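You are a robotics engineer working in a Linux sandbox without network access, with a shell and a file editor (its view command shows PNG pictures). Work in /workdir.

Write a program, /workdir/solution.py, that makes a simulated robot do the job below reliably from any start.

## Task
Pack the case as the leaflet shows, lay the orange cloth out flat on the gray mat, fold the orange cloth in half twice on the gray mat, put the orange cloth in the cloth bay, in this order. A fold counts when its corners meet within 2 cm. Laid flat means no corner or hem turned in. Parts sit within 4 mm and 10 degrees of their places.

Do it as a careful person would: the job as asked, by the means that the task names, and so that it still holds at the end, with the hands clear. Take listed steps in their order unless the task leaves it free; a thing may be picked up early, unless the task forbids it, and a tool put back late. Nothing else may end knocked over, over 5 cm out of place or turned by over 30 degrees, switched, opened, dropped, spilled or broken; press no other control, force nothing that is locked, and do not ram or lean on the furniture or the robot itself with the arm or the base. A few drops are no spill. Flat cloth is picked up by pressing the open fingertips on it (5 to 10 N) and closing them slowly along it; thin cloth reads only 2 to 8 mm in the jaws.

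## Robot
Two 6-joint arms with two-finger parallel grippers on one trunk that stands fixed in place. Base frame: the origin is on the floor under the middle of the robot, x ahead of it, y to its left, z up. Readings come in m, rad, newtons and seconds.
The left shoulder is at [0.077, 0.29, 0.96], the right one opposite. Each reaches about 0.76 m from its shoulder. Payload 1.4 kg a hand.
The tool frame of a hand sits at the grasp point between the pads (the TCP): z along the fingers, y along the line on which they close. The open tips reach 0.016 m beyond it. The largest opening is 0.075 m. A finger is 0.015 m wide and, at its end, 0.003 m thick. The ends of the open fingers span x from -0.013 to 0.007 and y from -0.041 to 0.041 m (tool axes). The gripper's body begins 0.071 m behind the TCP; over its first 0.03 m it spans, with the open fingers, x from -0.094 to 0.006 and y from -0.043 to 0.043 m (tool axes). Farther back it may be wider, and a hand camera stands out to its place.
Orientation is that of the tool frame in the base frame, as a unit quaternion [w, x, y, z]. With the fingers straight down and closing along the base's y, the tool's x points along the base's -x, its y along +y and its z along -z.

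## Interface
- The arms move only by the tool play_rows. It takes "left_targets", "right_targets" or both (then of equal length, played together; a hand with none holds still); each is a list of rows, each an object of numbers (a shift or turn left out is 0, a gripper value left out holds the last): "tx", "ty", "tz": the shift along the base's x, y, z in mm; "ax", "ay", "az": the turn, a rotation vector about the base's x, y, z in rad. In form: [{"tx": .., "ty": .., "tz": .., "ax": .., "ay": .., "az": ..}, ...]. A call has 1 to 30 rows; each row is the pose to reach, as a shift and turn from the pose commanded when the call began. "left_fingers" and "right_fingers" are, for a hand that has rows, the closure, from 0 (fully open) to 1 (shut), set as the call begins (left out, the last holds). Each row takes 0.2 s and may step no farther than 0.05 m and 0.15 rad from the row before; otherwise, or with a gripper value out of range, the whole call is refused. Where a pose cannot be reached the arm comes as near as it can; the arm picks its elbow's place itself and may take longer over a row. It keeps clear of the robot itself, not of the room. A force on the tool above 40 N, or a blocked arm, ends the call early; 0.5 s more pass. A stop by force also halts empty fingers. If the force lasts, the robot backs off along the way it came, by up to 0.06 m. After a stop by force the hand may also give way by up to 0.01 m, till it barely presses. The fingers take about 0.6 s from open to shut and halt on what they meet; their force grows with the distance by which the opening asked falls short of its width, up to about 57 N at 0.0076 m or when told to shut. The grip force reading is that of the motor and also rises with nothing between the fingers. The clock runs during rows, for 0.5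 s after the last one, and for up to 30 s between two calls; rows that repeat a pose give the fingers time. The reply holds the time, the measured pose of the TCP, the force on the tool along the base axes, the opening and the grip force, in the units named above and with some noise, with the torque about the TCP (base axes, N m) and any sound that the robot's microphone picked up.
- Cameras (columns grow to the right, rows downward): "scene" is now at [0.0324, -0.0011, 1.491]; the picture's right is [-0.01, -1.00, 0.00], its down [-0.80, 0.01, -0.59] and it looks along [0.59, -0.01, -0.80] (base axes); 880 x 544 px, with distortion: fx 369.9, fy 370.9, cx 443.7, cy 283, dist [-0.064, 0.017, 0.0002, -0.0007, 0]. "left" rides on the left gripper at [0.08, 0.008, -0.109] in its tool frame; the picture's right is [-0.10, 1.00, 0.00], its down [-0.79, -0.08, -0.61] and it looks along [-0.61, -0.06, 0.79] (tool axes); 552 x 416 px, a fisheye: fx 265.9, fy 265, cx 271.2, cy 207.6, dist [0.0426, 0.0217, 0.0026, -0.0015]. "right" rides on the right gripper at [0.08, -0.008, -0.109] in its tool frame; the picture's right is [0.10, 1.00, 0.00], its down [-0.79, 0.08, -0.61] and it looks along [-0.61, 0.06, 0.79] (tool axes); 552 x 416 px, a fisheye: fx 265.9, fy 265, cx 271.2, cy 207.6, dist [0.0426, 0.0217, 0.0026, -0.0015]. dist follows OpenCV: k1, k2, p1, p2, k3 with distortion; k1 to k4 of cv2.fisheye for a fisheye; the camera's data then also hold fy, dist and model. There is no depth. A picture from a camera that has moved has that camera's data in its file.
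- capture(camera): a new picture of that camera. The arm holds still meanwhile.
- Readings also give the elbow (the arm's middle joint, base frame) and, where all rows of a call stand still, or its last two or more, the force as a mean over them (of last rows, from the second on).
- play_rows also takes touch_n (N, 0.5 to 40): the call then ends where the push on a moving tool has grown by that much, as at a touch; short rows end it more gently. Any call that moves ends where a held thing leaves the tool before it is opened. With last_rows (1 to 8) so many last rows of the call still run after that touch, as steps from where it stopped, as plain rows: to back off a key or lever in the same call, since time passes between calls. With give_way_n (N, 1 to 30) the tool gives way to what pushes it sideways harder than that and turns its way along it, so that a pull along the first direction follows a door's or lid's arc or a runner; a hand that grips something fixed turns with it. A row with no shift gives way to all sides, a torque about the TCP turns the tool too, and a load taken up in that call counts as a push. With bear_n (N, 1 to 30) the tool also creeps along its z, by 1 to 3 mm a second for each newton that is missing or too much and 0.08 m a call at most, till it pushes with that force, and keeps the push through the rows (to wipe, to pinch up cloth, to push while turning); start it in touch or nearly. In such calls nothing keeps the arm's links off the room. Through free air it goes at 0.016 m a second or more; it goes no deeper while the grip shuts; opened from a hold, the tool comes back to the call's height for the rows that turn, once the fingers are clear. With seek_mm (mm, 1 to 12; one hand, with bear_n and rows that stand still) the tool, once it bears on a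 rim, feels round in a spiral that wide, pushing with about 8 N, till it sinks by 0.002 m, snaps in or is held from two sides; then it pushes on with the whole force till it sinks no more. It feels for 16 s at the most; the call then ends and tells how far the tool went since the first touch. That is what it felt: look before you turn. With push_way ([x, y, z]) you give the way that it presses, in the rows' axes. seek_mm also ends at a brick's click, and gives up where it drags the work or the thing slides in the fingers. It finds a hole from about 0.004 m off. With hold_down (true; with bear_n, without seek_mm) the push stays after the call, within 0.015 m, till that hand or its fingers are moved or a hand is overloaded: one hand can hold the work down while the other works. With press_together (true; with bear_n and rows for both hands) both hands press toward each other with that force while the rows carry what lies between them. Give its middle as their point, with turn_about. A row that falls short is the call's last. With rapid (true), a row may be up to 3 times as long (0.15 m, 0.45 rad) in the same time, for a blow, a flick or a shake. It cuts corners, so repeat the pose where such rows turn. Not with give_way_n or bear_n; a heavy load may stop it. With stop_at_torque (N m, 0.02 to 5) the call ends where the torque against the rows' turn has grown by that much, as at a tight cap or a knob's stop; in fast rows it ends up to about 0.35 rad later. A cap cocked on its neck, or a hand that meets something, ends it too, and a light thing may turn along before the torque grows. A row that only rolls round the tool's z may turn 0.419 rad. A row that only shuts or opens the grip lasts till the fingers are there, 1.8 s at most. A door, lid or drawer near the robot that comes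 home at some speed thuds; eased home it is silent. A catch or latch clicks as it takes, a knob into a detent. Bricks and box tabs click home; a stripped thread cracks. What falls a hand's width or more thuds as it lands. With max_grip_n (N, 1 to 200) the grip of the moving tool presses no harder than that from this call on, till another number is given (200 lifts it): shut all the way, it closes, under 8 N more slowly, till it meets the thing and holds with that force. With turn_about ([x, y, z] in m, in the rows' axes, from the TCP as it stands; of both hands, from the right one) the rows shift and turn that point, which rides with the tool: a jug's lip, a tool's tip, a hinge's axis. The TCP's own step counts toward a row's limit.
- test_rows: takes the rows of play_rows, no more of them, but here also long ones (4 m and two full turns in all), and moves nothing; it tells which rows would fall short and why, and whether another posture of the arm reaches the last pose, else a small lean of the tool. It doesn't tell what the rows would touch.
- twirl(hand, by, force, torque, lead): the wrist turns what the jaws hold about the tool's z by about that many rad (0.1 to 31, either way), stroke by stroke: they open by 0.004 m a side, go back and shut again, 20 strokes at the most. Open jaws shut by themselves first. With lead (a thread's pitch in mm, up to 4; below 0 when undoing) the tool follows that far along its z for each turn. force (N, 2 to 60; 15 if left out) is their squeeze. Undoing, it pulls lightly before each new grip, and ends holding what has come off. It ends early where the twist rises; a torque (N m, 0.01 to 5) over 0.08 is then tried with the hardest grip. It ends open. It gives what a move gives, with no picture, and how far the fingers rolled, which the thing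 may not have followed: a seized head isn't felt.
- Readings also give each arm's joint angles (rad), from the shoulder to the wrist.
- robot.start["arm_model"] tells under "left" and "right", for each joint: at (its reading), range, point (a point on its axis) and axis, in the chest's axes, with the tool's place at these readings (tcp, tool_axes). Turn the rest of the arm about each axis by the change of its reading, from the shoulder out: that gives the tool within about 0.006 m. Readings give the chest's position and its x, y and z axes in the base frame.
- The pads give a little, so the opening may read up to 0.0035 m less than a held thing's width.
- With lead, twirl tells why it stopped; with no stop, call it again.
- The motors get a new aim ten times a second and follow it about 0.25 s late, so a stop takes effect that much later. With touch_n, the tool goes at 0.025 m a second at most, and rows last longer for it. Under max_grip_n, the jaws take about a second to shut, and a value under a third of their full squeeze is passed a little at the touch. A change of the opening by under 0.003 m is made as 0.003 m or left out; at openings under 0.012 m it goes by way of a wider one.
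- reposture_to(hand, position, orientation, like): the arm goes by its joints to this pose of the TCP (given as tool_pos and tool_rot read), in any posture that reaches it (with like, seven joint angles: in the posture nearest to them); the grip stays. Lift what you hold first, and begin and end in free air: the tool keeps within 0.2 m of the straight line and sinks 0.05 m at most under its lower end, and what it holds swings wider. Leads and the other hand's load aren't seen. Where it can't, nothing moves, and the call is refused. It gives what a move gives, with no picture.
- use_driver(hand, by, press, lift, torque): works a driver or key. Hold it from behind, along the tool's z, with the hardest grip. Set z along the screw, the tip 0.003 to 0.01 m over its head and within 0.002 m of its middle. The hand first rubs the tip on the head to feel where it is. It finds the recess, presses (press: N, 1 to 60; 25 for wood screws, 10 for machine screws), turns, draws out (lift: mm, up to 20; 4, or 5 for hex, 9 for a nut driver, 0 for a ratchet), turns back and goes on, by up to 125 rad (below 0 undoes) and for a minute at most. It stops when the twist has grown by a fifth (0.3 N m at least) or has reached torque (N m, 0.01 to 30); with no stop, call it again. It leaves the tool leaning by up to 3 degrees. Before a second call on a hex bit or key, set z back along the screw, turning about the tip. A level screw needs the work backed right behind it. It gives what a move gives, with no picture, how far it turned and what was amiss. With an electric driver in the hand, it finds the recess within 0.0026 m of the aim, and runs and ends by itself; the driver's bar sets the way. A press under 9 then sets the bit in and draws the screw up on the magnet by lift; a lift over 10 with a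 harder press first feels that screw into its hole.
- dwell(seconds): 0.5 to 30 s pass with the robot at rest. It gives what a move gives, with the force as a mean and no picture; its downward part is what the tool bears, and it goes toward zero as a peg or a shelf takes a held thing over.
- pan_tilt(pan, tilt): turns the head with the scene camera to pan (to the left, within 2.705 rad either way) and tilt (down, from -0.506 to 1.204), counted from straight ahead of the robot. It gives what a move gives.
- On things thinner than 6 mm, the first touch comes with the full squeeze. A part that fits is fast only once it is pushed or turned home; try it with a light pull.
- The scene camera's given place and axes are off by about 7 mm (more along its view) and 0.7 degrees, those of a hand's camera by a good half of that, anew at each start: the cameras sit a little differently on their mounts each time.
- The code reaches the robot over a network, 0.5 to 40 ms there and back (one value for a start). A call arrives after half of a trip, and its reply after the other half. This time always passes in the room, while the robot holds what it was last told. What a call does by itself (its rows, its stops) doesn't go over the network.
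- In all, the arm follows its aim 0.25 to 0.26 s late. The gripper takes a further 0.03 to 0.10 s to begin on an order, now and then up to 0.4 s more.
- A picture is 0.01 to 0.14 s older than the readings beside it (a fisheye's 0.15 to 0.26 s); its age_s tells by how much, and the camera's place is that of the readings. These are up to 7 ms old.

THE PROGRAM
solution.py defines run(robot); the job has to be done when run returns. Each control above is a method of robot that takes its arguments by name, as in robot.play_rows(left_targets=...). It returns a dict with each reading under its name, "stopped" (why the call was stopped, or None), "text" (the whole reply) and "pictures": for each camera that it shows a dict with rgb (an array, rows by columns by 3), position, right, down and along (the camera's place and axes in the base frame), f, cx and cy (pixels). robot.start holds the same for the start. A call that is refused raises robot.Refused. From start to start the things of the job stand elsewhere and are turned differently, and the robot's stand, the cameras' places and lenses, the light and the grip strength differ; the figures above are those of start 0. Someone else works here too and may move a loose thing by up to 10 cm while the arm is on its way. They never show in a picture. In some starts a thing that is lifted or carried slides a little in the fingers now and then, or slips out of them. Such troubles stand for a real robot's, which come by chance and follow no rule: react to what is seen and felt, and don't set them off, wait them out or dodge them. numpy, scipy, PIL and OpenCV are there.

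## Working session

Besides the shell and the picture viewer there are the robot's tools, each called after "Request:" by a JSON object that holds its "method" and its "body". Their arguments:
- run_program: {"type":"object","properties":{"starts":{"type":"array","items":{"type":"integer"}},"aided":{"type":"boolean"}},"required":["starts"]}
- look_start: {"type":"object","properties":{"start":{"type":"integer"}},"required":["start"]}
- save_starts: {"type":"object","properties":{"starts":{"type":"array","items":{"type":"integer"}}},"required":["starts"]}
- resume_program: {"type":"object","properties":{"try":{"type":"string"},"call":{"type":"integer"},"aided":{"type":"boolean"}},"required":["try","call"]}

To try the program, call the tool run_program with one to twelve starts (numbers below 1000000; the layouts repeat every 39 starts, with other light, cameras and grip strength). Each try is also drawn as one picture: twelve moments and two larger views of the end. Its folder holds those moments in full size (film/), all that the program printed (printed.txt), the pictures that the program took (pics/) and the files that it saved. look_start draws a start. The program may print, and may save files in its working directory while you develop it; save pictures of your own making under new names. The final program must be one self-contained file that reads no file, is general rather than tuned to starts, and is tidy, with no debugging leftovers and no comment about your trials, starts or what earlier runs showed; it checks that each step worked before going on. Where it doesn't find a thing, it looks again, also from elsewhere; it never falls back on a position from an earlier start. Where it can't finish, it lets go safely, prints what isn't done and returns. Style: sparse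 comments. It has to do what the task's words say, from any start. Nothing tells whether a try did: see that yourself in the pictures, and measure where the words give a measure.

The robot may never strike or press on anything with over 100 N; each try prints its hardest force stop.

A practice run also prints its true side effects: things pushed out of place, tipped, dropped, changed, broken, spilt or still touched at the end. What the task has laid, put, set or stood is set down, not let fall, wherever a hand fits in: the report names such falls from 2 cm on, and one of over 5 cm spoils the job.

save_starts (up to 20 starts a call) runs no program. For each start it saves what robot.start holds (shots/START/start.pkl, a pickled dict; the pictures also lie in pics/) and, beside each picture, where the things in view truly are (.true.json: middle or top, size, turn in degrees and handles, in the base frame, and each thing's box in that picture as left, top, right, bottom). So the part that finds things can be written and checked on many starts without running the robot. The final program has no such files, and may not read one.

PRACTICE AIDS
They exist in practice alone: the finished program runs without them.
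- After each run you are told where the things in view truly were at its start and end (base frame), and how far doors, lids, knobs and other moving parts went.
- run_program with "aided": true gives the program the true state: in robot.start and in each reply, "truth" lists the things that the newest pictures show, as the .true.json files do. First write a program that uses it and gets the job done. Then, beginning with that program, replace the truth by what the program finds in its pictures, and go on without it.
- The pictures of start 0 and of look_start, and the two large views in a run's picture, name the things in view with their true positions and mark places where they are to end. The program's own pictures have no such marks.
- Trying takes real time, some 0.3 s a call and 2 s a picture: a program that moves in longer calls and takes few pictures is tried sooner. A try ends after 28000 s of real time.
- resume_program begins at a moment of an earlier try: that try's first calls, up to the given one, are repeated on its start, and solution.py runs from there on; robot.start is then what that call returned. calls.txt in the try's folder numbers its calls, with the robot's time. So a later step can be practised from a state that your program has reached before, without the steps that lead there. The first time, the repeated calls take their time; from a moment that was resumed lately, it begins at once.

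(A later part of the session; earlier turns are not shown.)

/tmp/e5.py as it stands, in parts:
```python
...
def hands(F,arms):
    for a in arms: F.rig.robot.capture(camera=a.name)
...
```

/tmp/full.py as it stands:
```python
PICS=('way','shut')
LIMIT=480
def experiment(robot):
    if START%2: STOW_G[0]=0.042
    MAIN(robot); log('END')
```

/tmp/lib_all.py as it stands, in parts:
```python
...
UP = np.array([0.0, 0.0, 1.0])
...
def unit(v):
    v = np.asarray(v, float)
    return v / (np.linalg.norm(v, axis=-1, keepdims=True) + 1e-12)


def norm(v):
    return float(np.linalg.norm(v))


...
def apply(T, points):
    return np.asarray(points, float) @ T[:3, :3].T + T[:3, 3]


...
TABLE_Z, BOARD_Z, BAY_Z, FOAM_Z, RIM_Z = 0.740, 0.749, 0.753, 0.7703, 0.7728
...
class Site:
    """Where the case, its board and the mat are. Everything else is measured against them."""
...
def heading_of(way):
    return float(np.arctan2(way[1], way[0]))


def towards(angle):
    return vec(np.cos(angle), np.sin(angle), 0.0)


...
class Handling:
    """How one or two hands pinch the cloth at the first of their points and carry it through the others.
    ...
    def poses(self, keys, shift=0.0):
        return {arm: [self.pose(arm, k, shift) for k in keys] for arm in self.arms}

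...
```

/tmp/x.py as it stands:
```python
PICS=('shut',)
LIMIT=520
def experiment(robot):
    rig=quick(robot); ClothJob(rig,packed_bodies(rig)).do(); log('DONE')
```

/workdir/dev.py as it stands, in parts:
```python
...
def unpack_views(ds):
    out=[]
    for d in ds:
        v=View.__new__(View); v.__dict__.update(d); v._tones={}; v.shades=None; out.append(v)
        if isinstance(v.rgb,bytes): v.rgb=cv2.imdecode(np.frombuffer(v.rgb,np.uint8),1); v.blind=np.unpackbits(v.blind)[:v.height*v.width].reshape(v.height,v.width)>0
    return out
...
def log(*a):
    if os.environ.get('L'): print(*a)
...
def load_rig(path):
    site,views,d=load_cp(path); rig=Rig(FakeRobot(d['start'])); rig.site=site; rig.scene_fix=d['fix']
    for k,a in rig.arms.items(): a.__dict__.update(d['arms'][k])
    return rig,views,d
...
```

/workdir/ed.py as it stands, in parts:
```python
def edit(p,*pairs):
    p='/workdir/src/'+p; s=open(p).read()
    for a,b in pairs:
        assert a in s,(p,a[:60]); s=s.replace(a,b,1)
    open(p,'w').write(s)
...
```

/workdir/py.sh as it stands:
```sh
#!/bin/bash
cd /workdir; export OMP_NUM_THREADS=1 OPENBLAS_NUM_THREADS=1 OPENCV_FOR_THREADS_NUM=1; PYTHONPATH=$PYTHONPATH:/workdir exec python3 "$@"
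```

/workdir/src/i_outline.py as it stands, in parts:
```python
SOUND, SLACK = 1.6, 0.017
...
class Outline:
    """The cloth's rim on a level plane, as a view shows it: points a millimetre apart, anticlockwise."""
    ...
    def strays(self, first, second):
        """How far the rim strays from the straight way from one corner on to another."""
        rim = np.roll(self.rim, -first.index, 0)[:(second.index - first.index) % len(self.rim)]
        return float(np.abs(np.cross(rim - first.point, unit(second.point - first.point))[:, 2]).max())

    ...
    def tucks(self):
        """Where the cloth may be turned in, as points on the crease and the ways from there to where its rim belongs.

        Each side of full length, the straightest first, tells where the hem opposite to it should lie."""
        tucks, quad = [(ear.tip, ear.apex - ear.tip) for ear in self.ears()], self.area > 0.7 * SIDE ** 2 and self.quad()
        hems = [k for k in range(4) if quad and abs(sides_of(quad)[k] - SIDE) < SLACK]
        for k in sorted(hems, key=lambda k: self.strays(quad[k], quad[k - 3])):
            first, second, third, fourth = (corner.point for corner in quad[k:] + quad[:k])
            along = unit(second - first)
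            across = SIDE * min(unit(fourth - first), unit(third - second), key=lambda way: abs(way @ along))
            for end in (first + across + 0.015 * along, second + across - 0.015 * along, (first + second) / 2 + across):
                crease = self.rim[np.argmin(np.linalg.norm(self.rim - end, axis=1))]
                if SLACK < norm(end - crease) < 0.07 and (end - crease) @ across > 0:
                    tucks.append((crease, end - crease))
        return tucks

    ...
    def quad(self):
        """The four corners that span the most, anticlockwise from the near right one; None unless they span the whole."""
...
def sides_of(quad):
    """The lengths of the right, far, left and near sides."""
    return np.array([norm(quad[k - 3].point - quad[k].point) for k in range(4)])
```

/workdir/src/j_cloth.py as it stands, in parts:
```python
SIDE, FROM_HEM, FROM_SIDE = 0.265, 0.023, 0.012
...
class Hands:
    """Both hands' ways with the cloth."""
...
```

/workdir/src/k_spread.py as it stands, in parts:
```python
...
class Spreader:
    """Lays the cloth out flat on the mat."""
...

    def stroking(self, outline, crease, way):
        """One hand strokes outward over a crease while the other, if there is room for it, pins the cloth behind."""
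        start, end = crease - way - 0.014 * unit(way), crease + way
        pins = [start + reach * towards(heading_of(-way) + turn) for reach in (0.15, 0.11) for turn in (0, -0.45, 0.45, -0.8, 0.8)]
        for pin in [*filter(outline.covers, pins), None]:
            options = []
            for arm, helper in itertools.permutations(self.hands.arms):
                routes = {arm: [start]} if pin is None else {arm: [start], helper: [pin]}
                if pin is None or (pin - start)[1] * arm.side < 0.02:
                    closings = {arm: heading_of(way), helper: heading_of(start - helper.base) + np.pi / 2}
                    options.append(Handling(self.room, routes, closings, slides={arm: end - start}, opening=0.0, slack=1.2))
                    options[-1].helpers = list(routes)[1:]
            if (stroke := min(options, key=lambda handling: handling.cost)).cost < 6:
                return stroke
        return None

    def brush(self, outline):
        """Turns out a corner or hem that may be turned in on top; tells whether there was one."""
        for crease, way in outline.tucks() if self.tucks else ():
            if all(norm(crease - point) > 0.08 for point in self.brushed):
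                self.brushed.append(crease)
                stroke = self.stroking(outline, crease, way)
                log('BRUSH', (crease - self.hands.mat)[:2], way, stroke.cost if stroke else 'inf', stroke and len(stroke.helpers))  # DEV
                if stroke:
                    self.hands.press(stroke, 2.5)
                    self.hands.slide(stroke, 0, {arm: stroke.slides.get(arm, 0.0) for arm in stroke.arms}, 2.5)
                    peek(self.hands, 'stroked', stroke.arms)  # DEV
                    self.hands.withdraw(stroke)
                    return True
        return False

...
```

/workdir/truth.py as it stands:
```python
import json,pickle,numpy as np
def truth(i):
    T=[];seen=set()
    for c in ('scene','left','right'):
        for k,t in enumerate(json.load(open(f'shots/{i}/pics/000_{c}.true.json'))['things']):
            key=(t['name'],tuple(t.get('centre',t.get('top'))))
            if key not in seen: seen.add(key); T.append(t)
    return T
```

```bash
cd /workdir; cat > /tmp/tk.py <<'E'
from dev import *
import re,ast,glob
for run in ['052_start5','052_start10','052_start8','052_start6','051_start11','051_start25','051_start8','051_start4','049_start1','049_start35']:
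    s=int(run.split('start')[1])
    V=pickle.load(open('runs/'+run+'/views.pkl','rb')); site=Site.__new__(Site); site.__dict__.update(V.pop('site')); txt=open('runs/'+run+'/log.txt').read()
    cp=glob.glob('runs/'+run+'/cp_*.pkl') or glob.glob('runs/008_start%d/cp_cal.pkl'%s) or glob.glob('runs/052_start6/cp_flat.pkl')
    rig,_,_=load_rig(cp[0]); rig.site=site; H=Hands(rig,[]); S=Spreader(H); done=0
    for m in re.finditer(r'\[(\d+) \d+s\]  TRUE open (\S+) top \S+ corners (.*)',txt):
        n=int(m[1])
        if not 0.72<float(m[2])<0.94 or n not in V or done>4: continue
        o=Outline(unpack_views([V[n]])[0],site); C=apply(site.poses['mat'],np.array(ast.literal_eval(m[3]))/1000+TABLE_Z*UP)
        hidden=[(((c-H.mat)[:2]*1000).astype(int).tolist(),int(1000*np.linalg.norm((o.rim-c)[:,:2],axis=1).min())) for c in C if min(np.linalg.norm((k.tip-c)[:2]) for k in o.corners)>0.012]
        out=[]; seen=[]
        for c,w in o.tucks():
            if any(norm(c-p)<0.08 for p in seen): continue
            seen.append(c); t=time.time(); st=S.stroking(o,c,w)
            out.append('%s>%s %s %.0fs'%(((c-H.mat)[:2]*1000).astype(int).tolist(),(w[:2]*1000).astype(int).tolist(),st and '%s%.1f'%(st.arms[0].name[0]+'+'*len(st.helpers),st.cost),time.time()-t))
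        done+=1
        print(run[2:],n,m[2][:4],'hid',hidden,'|',' | '.join(out))
E
./py.sh /tmp/tk.py 2>&1 | cut -c1-230
```

```text
Still running in the background as job /tmp/bash_jobs.1000/4cf41adf9802 (pid 18580).
```

```bash
sleep 5; cat /tmp/bash_jobs.1000/4cf41adf9802/stdout; ps aux | grep tk.py | head -3
```

```text
agent    18605  0.0  0.0   4320  2620 ?        S    00:51   0:00 grep tk.py
```

```bash
cd /workdir; kill -- -$(cat /tmp/bash_jobs.1000/4cf41adf9802/pid); cat py.sh; sed -i 's/hidden,.|.,. | ..join(out))/hidden,"|"," | ".join(out),flush=True)/' /tmp/tk.py; timeout 60 ./py.sh /tmp/tk.py > /tmp/tk.out 2>&1; cut -c1-230 /tmp/tk.out
```

```text
#!/bin/bash
cd /workdir; export OMP_NUM_THREADS=1 OPENBLAS_NUM_THREADS=1 OPENCV_FOR_THREADS_NUM=1; PYTHONPATH=$PYTHONPATH:/workdir exec python3 "$@"
2_start5 161 0.82 hid [([-141, 88], 19)] | [-189, -53]>[-42, 9] None 11s | [-185, 87]>[-55, 7] None 8s | [30, 17]>[38, 17] l+0.5 1s
2_start5 186 0.88 hid [([-47, 75], 29)] | [-134, -117]>[-17, 0] l+0.6 1s | [-100, 66]>[-41, 46] l+0.3 0s | [112, -141]>[18, -5] r+0.8 0s | [129, -33]>[37, 0] l+1.2 0s
2_start5 211 0.86 hid [([20, 19], 32)] | [54, 40]>[27, 56] l+0.3 0s | [28, -162]>[11, -63] None 12s | [-66, -169]>[-3, -27] r+0.4 1s
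2_start5 236 0.87 hid [([67, -145], 3), ([21, 31], 32)] | [15, 76]>[33, 56] l+0.3 0s | [-63, 89]>[0, 27] l+0.3 0s | [31, -151]>[16, -61] None 11s | [-61, -160]>[0, -30] r+0.4 0s
```

```bash
cd /workdir; cat > e_tmp.py <<'E'
from ed import *
s=open('src/k_spread.py').read()
a=s.index("    def stroking"); b=s.index("    def brush")
s=s[:a]+'''    def stroking(self, outline, crease, way):
        """One hand strokes outward over a crease while the other, if there is room for it, pins the cloth behind."""
        start, heading = crease - way - 0.014 * unit(way), heading_of(way)
        pins = [start - reach * towards(heading + turn) for reach in (0.15, 0.11) for turn in (0, -0.5, 0.5, -0.9, 0.9)]

        def plan(arm, pinned):
            closings = {arm: heading} | {helper: heading_of(pin - helper.base) + np.pi / 2 for helper, pin in pinned.items()}
            stroke = Handling(self.room, {arm: [start]} | {helper: [pin] for helper, pin in pinned.items()}, closings,
                              slides={arm: crease + way - start}, opening=0.0, slack=1.2)
            stroke.helpers = list(pinned)
            return stroke

        alone = {arm: stroke for arm in self.hands.arms if (stroke := plan(arm, {})).cost < 6}
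        both = (plan(arm, {helper: pin}) for pin in filter(outline.covers, pins)
                for arm, helper in itertools.permutations(self.hands.arms)
                if arm in alone and (pin - start)[1] * arm.side < 0.02)
        return next((stroke for stroke in itertools.islice(both, 6) if stroke.cost < 6),
                    min(alone.values(), key=lambda stroke: stroke.cost, default=None))

'''+s[b:]
open('src/k_spread.py','w').write(s)
edit('i_outline.py',
('''        hems = [k for k in range(4) if quad and abs(sides_of(quad)[k] - SIDE) < SLACK]
        for k in sorted(hems, key=lambda k: self.strays(quad[k], quad[k - 3])):
''','''        strays = {k: self.strays(quad[k], quad[k - 3]) for k in range(4) if quad and abs(sides_of(quad)[k] - SIDE) < SLACK}
        for k in sorted((k for k in strays if strays[k] < 0.011), key=strays.get):
'''))
E
python3 e_tmp.py; timeout 300 ./py.sh /tmp/tk.py > /tmp/tk.out 2>&1; cut -c1-230 /tmp/tk.out
```

```text
2_start5 161 0.82 hid [([-141, 88], 19)] | [-189, -53]>[-42, 9] None 1s | [-185, 87]>[-55, 7] None 1s | [30, 17]>[38, 17] l+0.5 1s
2_start5 186 0.88 hid [([-47, 75], 29)] | 
2_start5 211 0.86 hid [([20, 19], 32)] | [54, 40]>[27, 56] l+0.3 0s
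2_start5 236 0.87 hid [([67, -145], 3), ([21, 31], 32)] | 
2_start10 73 0.91 hid [] | [-175, -141]>[-28, -3] None 1s | [-169, 80]>[-24, 0] None 1s
2_start10 231 0.84 hid [([125, -102], 28)] | [135, -146]>[3, -32] r+0.6 0s | [178, 47]>[25, -1] None 0s | [163, -56]>[29, -6] None 0s
2_start10 256 0.86 hid [([44, -132], 10)] | [45, -152]>[5, -6] r+0.3 1s | [65, 71]>[29, 23] l+0.4 1s | [63, -19]>[26, -2] l+0.3 1s
2_start10 266 0.88 hid [([53, -147], 6)] | [67, 66]>[29, 12] l+0.3 1s | [61, -146]>[24, -7] r+0.7 1s | [66, -37]>[25, 0] l+0.3 1s
2_start10 277 0.92 hid [([115, -143], 6)] | [131, 70]>[13, 14] l+0.5 1s | [121, -145]>[17, -5] r+0.4 1s
2_start8 97 0.80 hid [] | [-133, -172]>[-7, -4] None 0s | [115, 44]>[22, 10] l+0.3 1s | [78, -158]>[52, -20] r+1.1 2s | [104, -68]>[29, 7] l+0.3 1s
2_start8 123 0.88 hid [] | [172, -175]>[6, -6] None 0s | [-43, -159]>[-46, 4] r+1.3 1s | [-52, 74]>[-31, 2] r+1.8 0s | [-52, -39]>[-34, 0] l+1.0 0s | [180, 68]>[33, 0] None 1s | [179, -47]>[38, 0] None 0s
2_start8 133 0.92 hid [] | [168, 10]>[24, -6] None 1s | [137, -102]>[19, -4] r+1.1 0s | [-64, 74]>[-21, 9] l+0.6 0s
2_start8 143 0.93 hid [] | [169, 16]>[20, 0] None 1s | [139, -93]>[17, 0] l+0.5 1s
2_start8 271 0.92 hid [] | [-125, -178]>[-5, -5] None 0s | [-126, 61]>[-35, 2] None 1s
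2_start6 111 0.85 hid [] | [66, -124]>[15, -6] r+0.6 1s | [-163, -150]>[-31, 0] None 1s | [-173, 81]>[-38, -9] None 1s | [-170, -35]>[-32, -3] None 1s
2_start6 136 0.87 hid [] | [-162, -136]>[-32, 0] None 1s | [-164, 81]>[-37, 7] None 1s | [-170, -17]>[-28, -6] None 1s | [61, 116]>[38, 0] l+0.2 0s | [70, -115]>[30, 0] l+1.1 1s | [69, -3]>[30, 3] l+0.3 1s
2_start6 146 0.87 hid [] | [61, 118]>[38, -1] l+0.2 1s | [70, -115]>[30, 0] l+0.6 1s | [69, -3]>[30, 3] l+0.3 1s | [-162, -137]>[-32, 0] None 1s | [-164, 83]>[-38, 5] None 1s | [-170, -23]>[-28, -1] None 1s
1_start11 62 0.84 hid [([116, 99], 2)] | [119, 115]>[18, 0] l+0.5 1s | [87, -108]>[27, -1] r+0.3 1s | [104, 8]>[21, -5] r+0.6 1s
1_start11 73 0.89 hid [([153, 145], 0)] | [147, 168]>[2, 19] l+0.6 1s | [32, 170]>[4, 25] l+0.3 0s
1_start11 84 0.89 hid [([163, 148], 2)] | [152, 170]>[3, 20] l+0.7 0s | [38, 175]>[5, 24] l+0.3 0s
1_start11 95 0.89 hid [([163, 151], 1)] | [156, 172]>[2, 21] l+0.8 0s | [45, 175]>[0, 25] l+0.3 0s
1_start11 106 0.89 hid [([164, 149], 0)] | [154, 171]>[3, 20] l+0.8 0s | [39, 175]>[5, 25] l+0.3 0s
1_start25 49 0.85 hid [] | [39, -115]>[22, -44] r+0.5 0s | [-96, -139]>[7, -27] r+0.4 0s | [29, 93]>[-2, 52] l+0.2 0s | [-81, 95]>[0, 28] l+0.3 0s
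1_start25 78 0.80 hid [] | [143, 79]>[46, -5] None 0s | [145, -170]>[43, 7] None 0s | [141, -36]>[47, -7] None 0s | [-75, -172]>[-42, 2] r+0.9 0s | [-74, 73]>[-46, -6] l+0.9 0s | [-72, -51]>[-46, 0] l+0.4 0s
1_start25 89 0.81 hid [] | [67, 88]>[48, 0] l+0.2 0s | [80, -157]>[40, 9] r+0.9 0s | [69, -38]>[48, 8] l+0.5 1s | [-142, -173]>[-39, 1] r0.1 9s | [-148, 68]>[-47, -6] None 1s | [-144, -55]>[-44, 0] l0.2 7s
1_start25 100 0.82 hid [] | [67, 90]>[41, -2] l+0.2 0s | [78, -156]>[40, 5] r+0.8 0s | [69, -31]>[45, 0] r+1.1 0s | [-144, -168]>[-39, 0] r0.1 9s | [-154, 67]>[-41, 0] None 1s | [-148, -49]>[-41, -1] l0.2 9s
1_start25 111 0.82 hid [] | [66, 92]>[40, -3] l+0.2 0s | [78, -157]>[40, 9] r+0.9 0s | [68, -29]>[45, 0] r+1.1 0s | [-145, -167]>[-39, -1] r0.2 6s | [-156, 69]>[-40, -2] None 1s | [-149, -46]>[-41, -5] None 1s
1_start8 113 0.88 hid [([79, -118], 27)] | [102, -134]>[23, -26] r+0.5 0s | [113, 80]>[34, -2] l+0.3 0s | [117, -36]>[25, 0] l+0.5 0s
1_start8 138 0.87 hid [([77, -110], 27)] | [100, -125]>[20, -24] r+0.5 0s | [108, 89]>[37, 0] l+0.2 0s | [117, -34]>[23, 8] l+0.3 0s
1_start8 148 0.88 hid [([80, -113], 28)] | [93, -142]>[34, -10] r+1.2 0s | [108, 89]>[37, 0] l+0.2 0s | [116, -25]>[23, 0] l+0.5 0s
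1_start8 210 0.88 hid [] | [-112, -149]>[-34, -7] None 1s | [-122, 76]>[-23, -5] None 0s | [-109, -42]>[-37, 0] None 1s
1_start4 78 0.81 hid [] | [-46, -114]>[-37, -11] r+0.8 1s | [-45, 100]>[-42, 9] l+0.9 0s | [-47, -19]>[-38, 12] l+0.7 0s
1_start4 89 0.92 hid [([-154, 125], 12)] | [-140, 125]>[-13, 15] l+0.2 1s | [-144, 10]>[-23, -4] None 1s
1_start4 114 0.79 hid [] | [-29, 123]>[-9, 12] l+0.2 0s | [-45, -108]>[-55, 3] r+0.3 1s | [-38, 10]>[-55, 0] l+0.2 1s | [174, 109]>[62, -10] None 0s | [164, -119]>[55, -2] None 0s | [171, -9]>[56, -2] None 0s
1_start4 124 0.89 hid [] | [-62, 158]>[-8, 7] l+0.4 0s | [-71, -80]>[-34, 0] l+0.9 1s | [-68, 30]>[-32, 4] l+1.0 0s | [168, 139]>[35, 0] None 0s | [159, -86]>[34, 0] None 0s | [166, 25]>[32, 0] None 0s
1_start4 135 0.92 hid [] | [87, 140]>[29, 0] l+0.4 0s | [103, -91]>[18, 0] l+0.8 1s | [98, 23]>[20, 1] l+0.4 1s | [-144, -97]>[-18, -4] None 1s | [-149, 135]>[-27, -4] None 1s | [-146, 17]>[-23, -3] None 1s
9_start1 52 0.86 hid [] | [42, -163]>[7, -4] r+0.6 1s | [-179, -138]>[-44, -7] None 1s | [-163, 73]>[-33, 4] None 1s | [-177, -39]>[-33, 4] None 1s
9_start1 77 0.83 hid [] | [47, -141]>[7, -5] r+0.3 1s | [50, 103]>[50, 0] l+0.3 1s | [51, -19]>[43, 7] l+0.4 1s | [-173, -151]>[-45, 0] None 1s | [-166, 66]>[-46, 9] None 1s | [-172, -34]>[-43, -3] None 1s
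9_start1 87 0.83 hid [] | [51, 101]>[50, 0] l+0.3 1s | [53, -118]>[36, -9] r+0.7 1s | [51, -18]>[43, 4] l+0.3 0s | [-173, -152]>[-44, 0] None 1s | [-166, 65]>[-46, 12] None 1s | [-171, -37]>[-43, 0] None 1s
9_start1 113 0.81 hid [] | [-43, -171]>[-54, 0] r+0.4 0s | [-47, 70]>[-54, -7] l+0.5 0s | [-52, -53]>[-47, 0] l+0.3 0s | [162, 85]>[54, 3] None 0s | [169, -134]>[50, -9] None 0s | [168, -27]>[51, 0] None 0s
9_start1 163 0.89 hid [([162, -146], 2)] | [156, 102]>[6, 11] l+0.8 0s | [167, -21]>[21, 3] None 0s
9_start35 65 0.74 hid [([52, 27], 0)] | 
9_start35 90 0.78 hid [([160, 65], 1)] | [-67, 59]>[-5, 10] l+0.3 0s
9_start35 116 0.75 hid [([-10, 85], 7)] | [161, -162]>[33, -3] None 0s | [154, -61]>[60, 5] None 0s
9_start35 188 0.84 hid [] | [178, 51]>[10, 7] None 0s | [160, -165]>[29, -7] None 0s | [172, -55]>[33, -9] None 0s
9_start35 214 0.85 hid [] | [66, 90]>[25, -4] l+0.2 1s | [69, -28]>[19, 2] l+0.3 1s
```

```bash
cd /workdir; sed -i 's/if strays\[k\] < 0.011/if strays[k] < 0.014/; s/SLACK < norm(end - crease) < 0.07/SLACK < norm(end - crease) < 0.085/' src/i_outline.py; sed -i "s/PICS=('shut',)/PICS=('shut','stroked')/; s/LIMIT=520/LIMIT=600/" /tmp/x.py; sed -i '/STOW_G/d' /tmp/full.py; ./mk.sh /tmp/x.py
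```

```text
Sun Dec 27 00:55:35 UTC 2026
```

Request:
{"method": "run_program", "body": {"starts": [1,4,5,8,11,19,25,35,0,7,32,33], "aided": true}}

```text
start 1: the program ran to its end; ended at 645 s after 374 calls; force stops 1, the hardest at 40 N; side effects: none; picture: runs/053_start1/film.png
truly, at the start (base frame, m): splicing block middle [0.281, -0.46, 0.764], turned 0.0 degrees; leader roll middle [0.391, -0.452, 0.757], turned -102.0 degrees; leader roll middle [0.277, -0.382, 0.757], turned -90.0 degrees; splicing roll middle [0.264, -0.542, 0.748], turned 60.0 degrees; head brush middle [0.487, -0.444, 0.784], turned 154.0 degrees; oil bottle middle [0.412, -0.58, 0.777], turned 1.0 degrees; head cleaner bottle middle [0.544, -0.425, 0.787], turned 130.0 degrees; swab tube middle [0.45, -0.544, 0.755], turned 178.0 degrees; orange cloth middle [0.388, 0.194, 0.758], its own corners [[0.372, 0.286, 0.741], [0.399, 0.211, 0.741], [0.457, 0.119, 0.741], [0.3, 0.17, 0.741]], 27% lying open; gray mat top [0.395, 0.09, 0.74], turned -90.0 degrees; cloth bay top [0.458, -0.232, 0.753], turned -90.0 degrees; case board middle [0.395, -0.31, 0.744], turned -90.0 degrees; tape care case middle [0.395, -0.232, 0.774], turned -90.0 degrees
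truly, at the end (base frame, m): splicing block middle [0.281, -0.46, 0.764], turned 0.0 degrees; leader roll middle [0.391, -0.452, 0.757], turned -102.0 degrees; leader roll middle [0.277, -0.382, 0.757], turned -90.0 degrees; splicing roll middle [0.264, -0.542, 0.748], turned 60.0 degrees; head brush middle [0.487, -0.444, 0.784], turned 154.0 degrees; oil bottle middle [0.412, -0.58, 0.777], turned 1.0 degrees; head cleaner bottle middle [0.544, -0.425, 0.787], turned 130.0 degrees; swab tube middle [0.45, -0.544, 0.755], turned 178.0 degrees; orange cloth middle [0.465, -0.226, 0.757], its own corners [[0.416, -0.163, 0.762], [0.41, -0.156, 0.758], [0.407, -0.157, 0.758], [0.406, -0.158, 0.754]], 26% lying open; gray mat top [0.395, 0.09, 0.74], turned -90.0 degrees; cloth bay top [0.458, -0.232, 0.753], turned -90.0 degrees; case board middle [0.395, -0.31, 0.744], turned -90.0 degrees
The fold is not true; starting over.

start 4: the program ran to its end; ended at 316 s after 185 calls; force stops 0; side effects: none; picture: runs/053_start4/film.png
truly, at the start (base frame, m): splicing block middle [0.289, -0.515, 0.761], turned -138.0 degrees; leader roll middle [0.519, -0.376, 0.757], turned -172.0 degrees; leader roll middle [0.383, -0.537, 0.748], turned 70.0 degrees; splicing roll middle [0.512, -0.541, 0.748], turned -126.0 degrees; head brush middle [0.44, -0.449, 0.784], turned -168.0 degrees; oil bottle middle [0.449, -0.583, 0.777], turned -101.0 degrees; head cleaner bottle middle [0.427, -0.373, 0.787], turned -105.0 degrees; swab tube middle [0.365, -0.408, 0.788], turned 50.0 degrees; orange cloth middle [0.349, 0.141, 0.754], its own corners [[0.34, 0.259, 0.741], [0.364, 0.176, 0.741], [0.417, 0.072, 0.741], [0.421, 0.143, 0.741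]], 25% lying open; gray mat top [0.395, 0.09, 0.74], turned -90.0 degrees; cloth bay top [0.458, -0.232, 0.753], turned -90.0 degrees; case board middle [0.395, -0.31, 0.744], turned -90.0 degrees; tape care case middle [0.395, -0.232, 0.774], turned -90.0 degrees
truly, at the end (base frame, m): splicing block middle [0.289, -0.515, 0.761], turned -138.0 degrees; leader roll middle [0.519, -0.376, 0.757], turned -172.0 degrees; leader roll middle [0.383, -0.537, 0.748], turned 70.0 degrees; splicing roll middle [0.512, -0.541, 0.748], turned -126.0 degrees; head brush middle [0.44, -0.449, 0.784], turned -168.0 degrees; oil bottle middle [0.449, -0.583, 0.777], turned -101.0 degrees; head cleaner bottle middle [0.427, -0.373, 0.787], turned -105.0 degrees; swab tube middle [0.365, -0.408, 0.788], turned 50.0 degrees; orange cloth middle [0.461, -0.236, 0.757], its own corners [[0.396, -0.176, 0.757], [0.398, -0.175, 0.754], [0.394, -0.182, 0.762], [0.403, -0.167, 0.766]], 26% lying open; gray mat top [0.395, 0.09, 0.74], turned -90.0 degrees; cloth bay top [0.458, -0.232, 0.753], turned -90.0 degrees; case board middle [0.395, -0.31, 0.744], turned -90.0 degrees; tape care case middle [0.395, -0.232, 0.774], turned -90.0 degrees

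start 5: the program ran to its end; ended at 653 s after 372 calls; force stops 0; side effects: none; picture: runs/053_start5/film.png
truly, at the start (base frame, m): splicing block middle [0.297, -0.424, 0.764], turned -122.0 degrees; leader roll middle [0.59, -0.581, 0.748], turned -115.0 degrees; leader roll middle [0.375, -0.556, 0.748], turned 123.0 degrees; splicing roll middle [0.364, -0.395, 0.757], turned 157.0 degrees; head brush middle [0.59, -0.471, 0.784], turned -99.0 degrees; oil bottle middle [0.426, -0.437, 0.786], turned -115.0 degrees; head cleaner bottle middle [0.569, -0.403, 0.787], turned -25.0 degrees; swab tube middle [0.465, -0.574, 0.779], turned 88.0 degrees; orange cloth middle [0.483, 0.159, 0.753], its own corners [[0.488, 0.264, 0.741], [0.492, 0.185, 0.74], [0.518, 0.064, 0.741], [0.391, 0.153, 0.74]], 28% lying open; gray mat top [0.445, 0.09, 0.74], turned -90.0 degrees; cloth bay top [0.508, -0.232, 0.753], turned -90.0 degrees; case board middle [0.445, -0.31, 0.744], turned -90.0 degrees; tape care case middle [0.445, -0.232, 0.774], turned -90.0 degrees
truly, at the end (base frame, m): splicing block middle [0.297, -0.424, 0.764], turned -122.0 degrees; leader roll middle [0.59, -0.581, 0.748], turned -115.0 degrees; leader roll middle [0.375, -0.556, 0.748], turned 123.0 degrees; splicing roll middle [0.364, -0.395, 0.757], turned 157.0 degrees; head brush middle [0.59, -0.471, 0.784], turned -99.0 degrees; oil bottle middle [0.426, -0.437, 0.786], turned -115.0 degrees; head cleaner bottle middle [0.569, -0.403, 0.787], turned -25.0 degrees; swab tube middle [0.465, -0.574, 0.779], turned 88.0 degrees; orange cloth middle [0.351, 0.092, 0.742], its own corners [[0.448, 0.227, 0.76], [0.486, 0.009, 0.74], [0.255, -0.061,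 0.741], [0.235, 0.188, 0.707]], 85% lying open; gray mat top [0.445, 0.09, 0.74], turned -90.0 degrees; cloth bay top [0.508, -0.232, 0.753], turned -90.0 degrees; tape care case middle [0.445, -0.232, 0.774], turned -90.0 degrees; case board middle [0.445, -0.31, 0.744], turned -90.0 degrees

start 8: the program ran to its end; ended at 461 s after 246 calls; force stops 0; side effects: none; picture: runs/053_start8/film.png
truly, at the start (base frame, m): splicing block middle [0.353, -0.403, 0.763], turned -85.0 degrees; leader roll middle [0.307, -0.282, 0.757], turned -90.0 degrees; leader roll middle [0.209, -0.29, 0.757], turned -173.0 degrees; splicing roll middle [0.416, -0.377, 0.757], turned -11.0 degrees; head brush middle [0.304, -0.408, 0.775], turned 63.0 degrees; oil bottle middle [0.299, -0.477, 0.777], turned -165.0 degrees; head cleaner bottle middle [0.487, -0.463, 0.778], turned 113.0 degrees; swab tube middle [0.404, -0.467, 0.779], turned -71.0 degrees; orange cloth middle [0.301, 0.241, 0.758], its own corners [[0.289, 0.354, 0.742], [0.305, 0.265, 0.741], [0.369, 0.173, 0.741], [0.227, 0.194, 0.741]], 23% lying open; gray mat top [0.345, 0.19, 0.74], turned -90.0 degrees; cloth bay top [0.408, -0.132, 0.753], turned -90.0 degrees; case board middle [0.345, -0.21, 0.744], turned -90.0 degrees; tape care case middle [0.345, -0.132, 0.774], turned -90.0 degrees; case leaflet middle [0.667, -0.024, 0.873], turned -80.0 degrees; blue t-shirt middle [0.635, -0.396, 0.775], its own corners (two of the hem, then the upper outer ends) [[0.63, -0.477, 0.742], [0.612, -0.401, 0.741], [0.733, -0.38, 0.741], [0.562, -0.457, 0.743]], the middle of its top edge [0.688, -0.304, 0.742], 17% lying open
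truly, at the end (base frame, m): splicing block middle [0.353, -0.403, 0.763], turned -85.0 degrees; leader roll middle [0.307, -0.282, 0.757], turned -90.0 degrees; leader roll middle [0.209, -0.29, 0.757], turned -173.0 degrees; splicing roll middle [0.416, -0.377, 0.757], turned -11.0 degrees; head brush middle [0.304, -0.408, 0.775], turned 63.0 degrees; oil bottle middle [0.299, -0.477, 0.777], turned -165.0 degrees; head cleaner bottle middle [0.487, -0.463, 0.778], turned 113.0 degrees; swab tube middle [0.404, -0.467, 0.779], turned -71.0 degrees; orange cloth middle [0.402, -0.128, 0.757], its own corners [[0.339, -0.069, 0.763], [0.333, -0.078, 0.763], [0.325, -0.074, 0.754], [0.333, -0.074, 0.757]], 25% lying open; gray mat top [0.345, 0.19, 0.74], turned -90.0 degrees; cloth bay top [0.408, -0.132, 0.753], turned -90.0 degrees
Trying again: the cloth was not pinched
Trying again: the cloth was not pinched

start 11: the program ran to its end; ended at 504 s after 322 calls; force stops 4, the hardest at 47 N; side effects: none; picture: runs/053_start11/film.png
truly, at the start (base frame, m): splicing block middle [0.434, -0.67, 0.755], turned 62.0 degrees; leader roll middle [0.207, -0.484, 0.757], turned 75.0 degrees; leader roll middle [0.252, -0.6, 0.756], turned 1.0 degrees; splicing roll middle [0.301, -0.478, 0.757], turned 39.0 degrees; head brush middle [0.297, -0.68, 0.775], turned 38.0 degrees; oil bottle middle [0.369, -0.494, 0.786], turned 21.0 degrees; head cleaner bottle middle [0.481, -0.498, 0.787], turned -90.0 degrees; swab tube middle [0.492, -0.585, 0.788], turned 2.0 degrees; orange cloth middle [0.332, 0.11, 0.757], its own corners [[0.339, 0.215, 0.741], [0.339, 0.137, 0.74], [0.395, -0.011, 0.741], [0.249, 0.132, 0.741]], 31%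 lying open; gray mat top [0.345, -0.01, 0.74], turned -90.0 degrees; cloth bay top [0.408, -0.332, 0.753], turned -90.0 degrees; case board middle [0.345, -0.41, 0.744], turned -90.0 degrees; tape care case middle [0.345, -0.332, 0.774], turned -90.0 degrees; case leaflet middle [0.664, -0.058, 0.873], turned -84.0 degrees
truly, at the end (base frame, m): splicing block middle [0.434, -0.67, 0.755], turned 62.0 degrees; leader roll middle [0.207, -0.484, 0.757], turned 75.0 degrees; leader roll middle [0.252, -0.6, 0.756], turned 1.0 degrees; splicing roll middle [0.301, -0.478, 0.757], turned 39.0 degrees; head brush middle [0.297, -0.68, 0.775], turned 38.0 degrees; oil bottle middle [0.369, -0.494, 0.786], turned 21.0 degrees; head cleaner bottle middle [0.481, -0.498, 0.787], turned -90.0 degrees; swab tube middle [0.492, -0.585, 0.788], turned 2.0 degrees; orange cloth middle [0.415, -0.321, 0.757], its own corners [[0.368, -0.254, 0.764], [0.362, -0.258, 0.78], [0.354, -0.27, 0.783], [0.355, -0.254, 0.756]], 26% lying open; gray mat top [0.345, -0.01, 0.74], turned -90.0 degrees; cloth bay top [0.408, -0.332, 0.753], turned -90.0 degrees; case board middle [0.345, -0.41, 0.744], turned -90.0 degrees; tape care case middle [0.345, -0.332, 0.774], turned -90.0 degrees
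Trying again: the arm fell short
Trying again: the arm fell short

start 19: the program ran to its end; ended at 282 s after 156 calls; force stops 1, the hardest at 40 N; side effects: none; picture: runs/053_start19/film.png
truly, at the start (base frame, m): splicing block middle [0.546, -0.522, 0.755], turned 172.0 degrees; leader roll middle [0.312, -0.448, 0.756], turned 87.0 degrees; leader roll middle [0.297, -0.342, 0.757], turned -153.0 degrees; splicing roll middle [0.529, -0.344, 0.757], turned -16.0 degrees; head brush middle [0.518, -0.414, 0.784], turned 116.0 degrees; oil bottle middle [0.413, -0.331, 0.786], turned -119.0 degrees; head cleaner bottle middle [0.595, -0.348, 0.787], turned 126.0 degrees; swab tube middle [0.435, -0.509, 0.779], turned -155.0 degrees; orange cloth middle [0.396, 0.195, 0.754], its own corners [[0.374, 0.287, 0.741], [0.415, 0.22, 0.741], [0.476, 0.126, 0.741], [0.303, 0.143, 0.741]], 29% lying open; gray mat top [0.445, 0.14, 0.74], turned -90.0 degrees; cloth bay top [0.508, -0.182, 0.753], turned -90.0 degrees; case board middle [0.445, -0.26, 0.744], turned -90.0 degrees; tape care case middle [0.445, -0.182, 0.774], turned -90.0 degrees
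truly, at the end (base frame, m): splicing block middle [0.546, -0.522, 0.755], turned 172.0 degrees; leader roll middle [0.312, -0.448, 0.756], turned 87.0 degrees; leader roll middle [0.297, -0.342, 0.757], turned -153.0 degrees; splicing roll middle [0.529, -0.344, 0.757], turned -16.0 degrees; head brush middle [0.518, -0.414, 0.784], turned 116.0 degrees; oil bottle middle [0.413, -0.331, 0.786], turned -119.0 degrees; head cleaner bottle middle [0.595, -0.348, 0.787], turned 126.0 degrees; swab tube middle [0.435, -0.509, 0.779], turned -155.0 degrees; orange cloth middle [0.506, -0.171, 0.756], its own corners [[0.446, -0.102, 0.755], [0.45, -0.11, 0.758], [0.448, -0.098, 0.758], [0.45, -0.102, 0.756]], 26% lying open; gray mat top [0.445, 0.14, 0.74], turned -90.0 degrees; cloth bay top [0.508, -0.182, 0.753], turned -90.0 degrees

start 25: the program ran to its end; ended at 633 s after 369 calls; force stops 0; side effects: none; picture: runs/053_start25/film.png
truly, at the start (base frame, m): splicing block middle [0.272, -0.514, 0.761], turned -84.0 degrees; leader roll middle [0.357, -0.382, 0.757], turned -90.0 degrees; leader roll middle [0.277, -0.382, 0.757], turned -90.0 degrees; splicing roll middle [0.529, -0.564, 0.748], turned 121.0 degrees; head brush middle [0.449, -0.543, 0.775], turned -135.0 degrees; oil bottle middle [0.253, -0.44, 0.786], turned -144.0 degrees; head cleaner bottle middle [0.441, -0.448, 0.787], turned 106.0 degrees; swab tube middle [0.535, -0.444, 0.788], turned -155.0 degrees; orange cloth middle [0.438, 0.186, 0.755], its own corners [[0.419, 0.274, 0.741], [0.448, 0.202, 0.741], [0.51, 0.105, 0.741], [0.345, 0.15, 0.741]], 27% lying open; gray mat top [0.395, 0.09, 0.74], turned -90.0 degrees; cloth bay top [0.458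, -0.232, 0.753], turned -90.0 degrees; tape care case middle [0.395, -0.232, 0.774], turned -90.0 degrees; case board middle [0.395, -0.31, 0.744], turned -90.0 degrees; case leaflet middle [0.709, -0.094, 0.873], turned -101.0 degrees
truly, at the end (base frame, m): splicing block middle [0.272, -0.514, 0.761], turned -84.0 degrees; leader roll middle [0.357, -0.382, 0.757], turned -90.0 degrees; leader roll middle [0.277, -0.382, 0.757], turned -90.0 degrees; splicing roll middle [0.529, -0.564, 0.748], turned 121.0 degrees; head brush middle [0.449, -0.543, 0.775], turned -135.0 degrees; oil bottle middle [0.253, -0.44, 0.786], turned -144.0 degrees; head cleaner bottle middle [0.441, -0.448, 0.787], turned 106.0 degrees; swab tube middle [0.535, -0.444, 0.788], turned -155.0 degrees; orange cloth middle [0.325, 0.052, 0.743], its own corners [[0.256, 0.178, 0.741], [0.261, -0.077, 0.741], [0.268, -0.078, 0.744], [0.264, 0.179, 0.744]], 49% lying open; gray mat top [0.395, 0.09, 0.74], turned -90.0 degrees; cloth bay top [0.458, -0.232, 0.753], turned -90.0 degrees; tape care case middle [0.395, -0.232, 0.774], turned -90.0 degrees; case board middle [0.395, -0.31, 0.744], turned -90.0 degrees; case leaflet middle [0.709, -0.094, 0.873], turned -101.0 degrees
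The fold is not true; starting over.
The fold is not true; starting over.

start 35: the program ran to its end; ended at 614 s after 355 calls; force stops 0; side effects: none; picture: runs/053_start35/film.png
truly, at the start (base frame, m): splicing block middle [0.459, -0.424, 0.764], turned -54.0 degrees; leader roll middle [0.365, -0.576, 0.748], turned -30.0 degrees; leader roll middle [0.291, -0.551, 0.748], turned 4.0 degrees; splicing roll middle [0.246, -0.44, 0.757], turned -20.0 degrees; head brush middle [0.412, -0.542, 0.75], turned 1.0 degrees; oil bottle middle [0.516, -0.422, 0.786], turned 9.0 degrees; head cleaner bottle middle [0.372, -0.403, 0.787], turned -74.0 degrees; swab tube middle [0.535, -0.558, 0.779], turned -32.0 degrees; orange cloth middle [0.346, 0.196, 0.755], its own corners [[0.345, 0.312, 0.743], [0.368, 0.236, 0.741], [0.418, 0.099, 0.743], [0.278, 0.21, 0.741]], 28% lying open; gray mat top [0.395, 0.09, 0.74], turned -90.0 degrees; cloth bay top [0.458, -0.232, 0.753], turned -90.0 degrees; case board middle [0.395, -0.31, 0.744], turned -90.0 degrees; tape care case middle [0.395, -0.232, 0.774], turned -90.0 degrees
truly, at the end (base frame, m): splicing block middle [0.459, -0.424, 0.764], turned -54.0 degrees; leader roll middle [0.365, -0.576, 0.748], turned -30.0 degrees; leader roll middle [0.291, -0.551, 0.748], turned 4.0 degrees; splicing roll middle [0.246, -0.44, 0.757], turned -20.0 degrees; head brush middle [0.412, -0.542, 0.75], turned 1.0 degrees; oil bottle middle [0.516, -0.422, 0.786], turned 9.0 degrees; head cleaner bottle middle [0.372, -0.403, 0.787], turned -74.0 degrees; swab tube middle [0.535, -0.558, 0.779], turned -32.0 degrees; orange cloth middle [0.384, 0.052, 0.742], its own corners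 [[0.27, -0.083, 0.741], [0.25, 0.179, 0.741], [0.512, 0.186, 0.744], [0.516, -0.075, 0.745]], 95% lying open; gray mat top [0.395, 0.09, 0.74], turned -90.0 degrees; cloth bay top [0.458, -0.232, 0.753], turned -90.0 degrees; tape care case middle [0.395, -0.232, 0.774], turned -90.0 degrees; case board middle [0.395, -0.31, 0.744], turned -90.0 degrees; case leaflet middle [0.732, -0.103, 0.873], turned -95.0 degrees
Trying again: the cloth was not pinched
The fold is not true; starting over.

start 0: the program ran to its end; ended at 615 s after 340 calls; force stops 0; side effects: none; picture: runs/053_start0/film.png
truly, at the start (base frame, m): splicing block middle [0.3, -0.381, 0.764], turned 5.0 degrees; leader roll middle [0.418, -0.372, 0.757], turned 75.0 degrees; leader roll middle [0.411, -0.461, 0.753], turned 178.0 degrees; splicing roll middle [0.31, -0.53, 0.748], turned -111.0 degrees; head brush middle [0.58, -0.435, 0.784], turned 35.0 degrees; oil bottle middle [0.572, -0.343, 0.786], turned -160.0 degrees; head cleaner bottle middle [0.491, -0.483, 0.778], turned -9.0 degrees; swab tube middle [0.572, -0.527, 0.779], turned 74.0 degrees; orange cloth middle [0.459, 0.244, 0.753], its own corners [[0.447, 0.353, 0.746], [0.47, 0.293, 0.741], [0.539, 0.15, 0.746], [0.383, 0.254, 0.741]], 29% lying open; gray mat top [0.445, 0.14, 0.74], turned -90.0 degrees; cloth bay top [0.508, -0.182, 0.753], turned -90.0 degrees; case board middle [0.445, -0.26, 0.744], turned -90.0 degrees; tape care case middle [0.445, -0.182, 0.774], turned -90.0 degrees
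truly, at the end (base frame, m): splicing block middle [0.3, -0.381, 0.764], turned 5.0 degrees; leader roll middle [0.418, -0.372, 0.757], turned 75.0 degrees; leader roll middle [0.411, -0.461, 0.753], turned 178.0 degrees; splicing roll middle [0.31, -0.53, 0.748], turned -111.0 degrees; head brush middle [0.58, -0.435, 0.784], turned 35.0 degrees; oil bottle middle [0.572, -0.343, 0.786], turned -160.0 degrees; head cleaner bottle middle [0.491, -0.483, 0.778], turned -9.0 degrees; swab tube middle [0.572, -0.527, 0.779], turned 74.0 degrees; orange cloth middle [0.354, 0.167, 0.746], its own corners [[0.288, 0.224, 0.741], [0.287, 0.219, 0.741], [0.308, 0.239, 0.745], [0.308, 0.234, 0.745]], 25% lying open; gray mat top [0.445, 0.14, 0.74], turned -90.0 degrees; cloth bay top [0.508, -0.182, 0.753], turned -90.0 degrees
The fold is not true; starting over.

start 7: the program ran to its end; ended at 293 s after 163 calls; force stops 1, the hardest at 40 N; side effects: none; picture: runs/053_start7/film.png
truly, at the start (base frame, m): splicing block middle [0.474, -0.631, 0.755], turned 26.0 degrees; leader roll middle [0.389, -0.611, 0.748], turned 139.0 degrees; leader roll middle [0.383, -0.499, 0.757], turned -84.0 degrees; splicing roll middle [0.292, -0.558, 0.753], turned -172.0 degrees; head brush middle [0.461, -0.47, 0.784], turned 12.0 degrees; oil bottle middle [0.252, -0.619, 0.777], turned -132.0 degrees; head cleaner bottle middle [0.519, -0.488, 0.787], turned -111.0 degrees; swab tube middle [0.355, -0.419, 0.788], turned 50.0 degrees; orange cloth middle [0.414, 0.115, 0.757], its own corners [[0.416, 0.23, 0.741], [0.421, 0.134, 0.741], [0.478, 0.009, 0.741], [0.332, 0.11, 0.741]], 27% lying open; gray mat top [0.395, 0.04, 0.74],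 turned -90.0 degrees; cloth bay top [0.458, -0.282, 0.753], turned -90.0 degrees; case board middle [0.395, -0.36, 0.744], turned -90.0 degrees; tape care case middle [0.395, -0.282, 0.774], turned -90.0 degrees
truly, at the end (base frame, m): splicing block middle [0.474, -0.631, 0.755], turned 26.0 degrees; leader roll middle [0.389, -0.611, 0.748], turned 139.0 degrees; leader roll middle [0.383, -0.499, 0.757], turned -84.0 degrees; splicing roll middle [0.292, -0.558, 0.753], turned -172.0 degrees; head brush middle [0.461, -0.47, 0.784], turned 12.0 degrees; oil bottle middle [0.252, -0.619, 0.777], turned -132.0 degrees; head cleaner bottle middle [0.519, -0.488, 0.787], turned -111.0 degrees; swab tube middle [0.355, -0.419, 0.788], turned 50.0 degrees; orange cloth middle [0.458, -0.279, 0.757], its own corners [[0.399, -0.213, 0.754], [0.397, -0.224, 0.758], [0.387, -0.217, 0.761], [0.401, -0.214, 0.756]], 25% lying open; gray mat top [0.395, 0.04, 0.74], turned -90.0 degrees; cloth bay top [0.458, -0.282, 0.753], turned -90.0 degrees; case board middle [0.395, -0.36, 0.744], turned -90.0 degrees; tape care case middle [0.395, -0.282, 0.774], turned -90.0 degrees

start 32: the program ran to its end; ended at 314 s after 171 calls; force stops 0; side effects: none; picture: runs/053_start32/film.png
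truly, at the start (base frame, m): splicing block middle [0.494, -0.504, 0.764], turned 176.0 degrees; leader roll middle [0.37, -0.475, 0.757], turned 43.0 degrees; leader roll middle [0.19, -0.491, 0.757], turned 1.0 degrees; splicing roll middle [0.448, -0.565, 0.748], turned 6.0 degrees; head brush middle [0.271, -0.521, 0.784], turned -119.0 degrees; oil bottle middle [0.382, -0.541, 0.786], turned 77.0 degrees; head cleaner bottle middle [0.438, -0.629, 0.778], turned -44.0 degrees; swab tube middle [0.216, -0.6, 0.755], turned -180.0 degrees; orange cloth middle [0.386, 0.095, 0.754], its own corners [[0.378, 0.21, 0.743], [0.392, 0.123, 0.741], [0.432, 0.015, 0.742], [0.478, 0.106, 0.742]], 30% lying open; gray mat top [0.345, 0.04, 0.74], turned -90.0 degrees; cloth bay top [0.408, -0.282, 0.753], turned -90.0 degrees; case board middle [0.345, -0.36, 0.744], turned -90.0 degrees; tape care case middle [0.345, -0.282, 0.774], turned -90.0 degrees
truly, at the end (base frame, m): splicing block middle [0.494, -0.504, 0.764], turned 176.0 degrees; leader roll middle [0.37, -0.475, 0.757], turned 43.0 degrees; leader roll middle [0.19, -0.491, 0.757], turned 1.0 degrees; splicing roll middle [0.448, -0.565, 0.748], turned 6.0 degrees; head brush middle [0.271, -0.521, 0.784], turned -119.0 degrees; oil bottle middle [0.382, -0.541, 0.786], turned 77.0 degrees; head cleaner bottle middle [0.438, -0.629, 0.778], turned -44.0 degrees; swab tube middle [0.216, -0.6, 0.755], turned -180.0 degrees; orange cloth middle [0.413, -0.274, 0.757], its own corners [[0.349, -0.208, 0.758], [0.357, -0.207, 0.76], [0.35, -0.216, 0.758], [0.349, -0.212, 0.754]], 25% lying open; gray mat top [0.345, 0.04, 0.74], turned -90.0 degrees; cloth bay top [0.408, -0.282, 0.753], turned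 -90.0 degrees; case board middle [0.345, -0.36, 0.744], turned -90.0 degrees; tape care case middle [0.345, -0.282, 0.774], turned -90.0 degrees
Trying again: the arm fell short

start 33: the program ran to its end; ended at 601 s after 339 calls; force stops 0; side effects: none; picture: runs/053_start33/film.png
truly, at the start (base frame, m): splicing block middle [0.289, -0.465, 0.751], turned -8.0 degrees; leader roll middle [0.307, -0.332, 0.757], turned -90.0 degrees; leader roll middle [0.227, -0.332, 0.757], turned -90.0 degrees; splicing roll middle [0.277, -0.525, 0.748], turned 130.0 degrees; head brush middle [0.337, -0.501, 0.775], turned -47.0 degrees; oil bottle middle [0.334, -0.406, 0.786], turned 78.0 degrees; head cleaner bottle middle [0.459, -0.37, 0.787], turned 124.0 degrees; swab tube middle [0.478, -0.501, 0.779], turned -132.0 degrees; orange cloth middle [0.319, 0.226, 0.754], its own corners [[0.321, 0.34, 0.741], [0.332, 0.266, 0.741], [0.402, 0.136, 0.741], [0.24, 0.218, 0.741]], 30% lying open; gray mat top [0.345, 0.14, 0.74], turned -90.0 degrees; cloth bay top [0.408, -0.182, 0.753], turned -90.0 degrees; case board middle [0.345, -0.26, 0.744], turned -90.0 degrees; tape care case middle [0.345, -0.182, 0.774], turned -90.0 degrees; case leaflet middle [0.664, 0.015, 0.873], turned -89.0 degrees; blue t-shirt middle [0.635, -0.446, 0.775], its own corners (two of the hem, then the upper outer ends) [[0.63, -0.527, 0.742], [0.612, -0.451, 0.741], [0.733, -0.43, 0.741], [0.562, -0.507, 0.743]], the middle of its top edge [0.688, -0.354, 0.742], 17% lying open
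truly, at the end (base frame, m): splicing block middle [0.289, -0.465, 0.751], turned -8.0 degrees; leader roll middle [0.307, -0.332, 0.757], turned -90.0 degrees; leader roll middle [0.227, -0.332, 0.757], turned -90.0 degrees; splicing roll middle [0.277, -0.525, 0.748], turned 130.0 degrees; head brush middle [0.337, -0.501, 0.775], turned -47.0 degrees; oil bottle middle [0.334, -0.406, 0.786], turned 78.0 degrees; head cleaner bottle middle [0.459, -0.37, 0.787], turned 124.0 degrees; swab tube middle [0.478, -0.501, 0.779], turned -132.0 degrees; orange cloth middle [0.36, 0.112, 0.742], its own corners [[0.499, -0.008, 0.741], [0.236, -0.028, 0.744], [0.22, 0.233, 0.744], [0.478, 0.251, 0.741]], 96% lying open; gray mat top [0.345, 0.14, 0.74], turned -90.0 degrees; cloth bay top [0.408, -0.182, 0.753], turned -90.0 degrees; tape care case middle [0.345, -0.182, 0.774], turned -90.0 degrees; case board middle [0.345, -0.26, 0.744], turned -90.0 degrees; case leaflet middle [0.664, 0.015, 0.873], turned -89.0 degrees
Trying again: the cloth was not pinched
Trying again: the cloth was not pinched
Trying again: the cloth was not pinched
The fold is not true; starting over.
Trying again: the cloth was not pinched
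```

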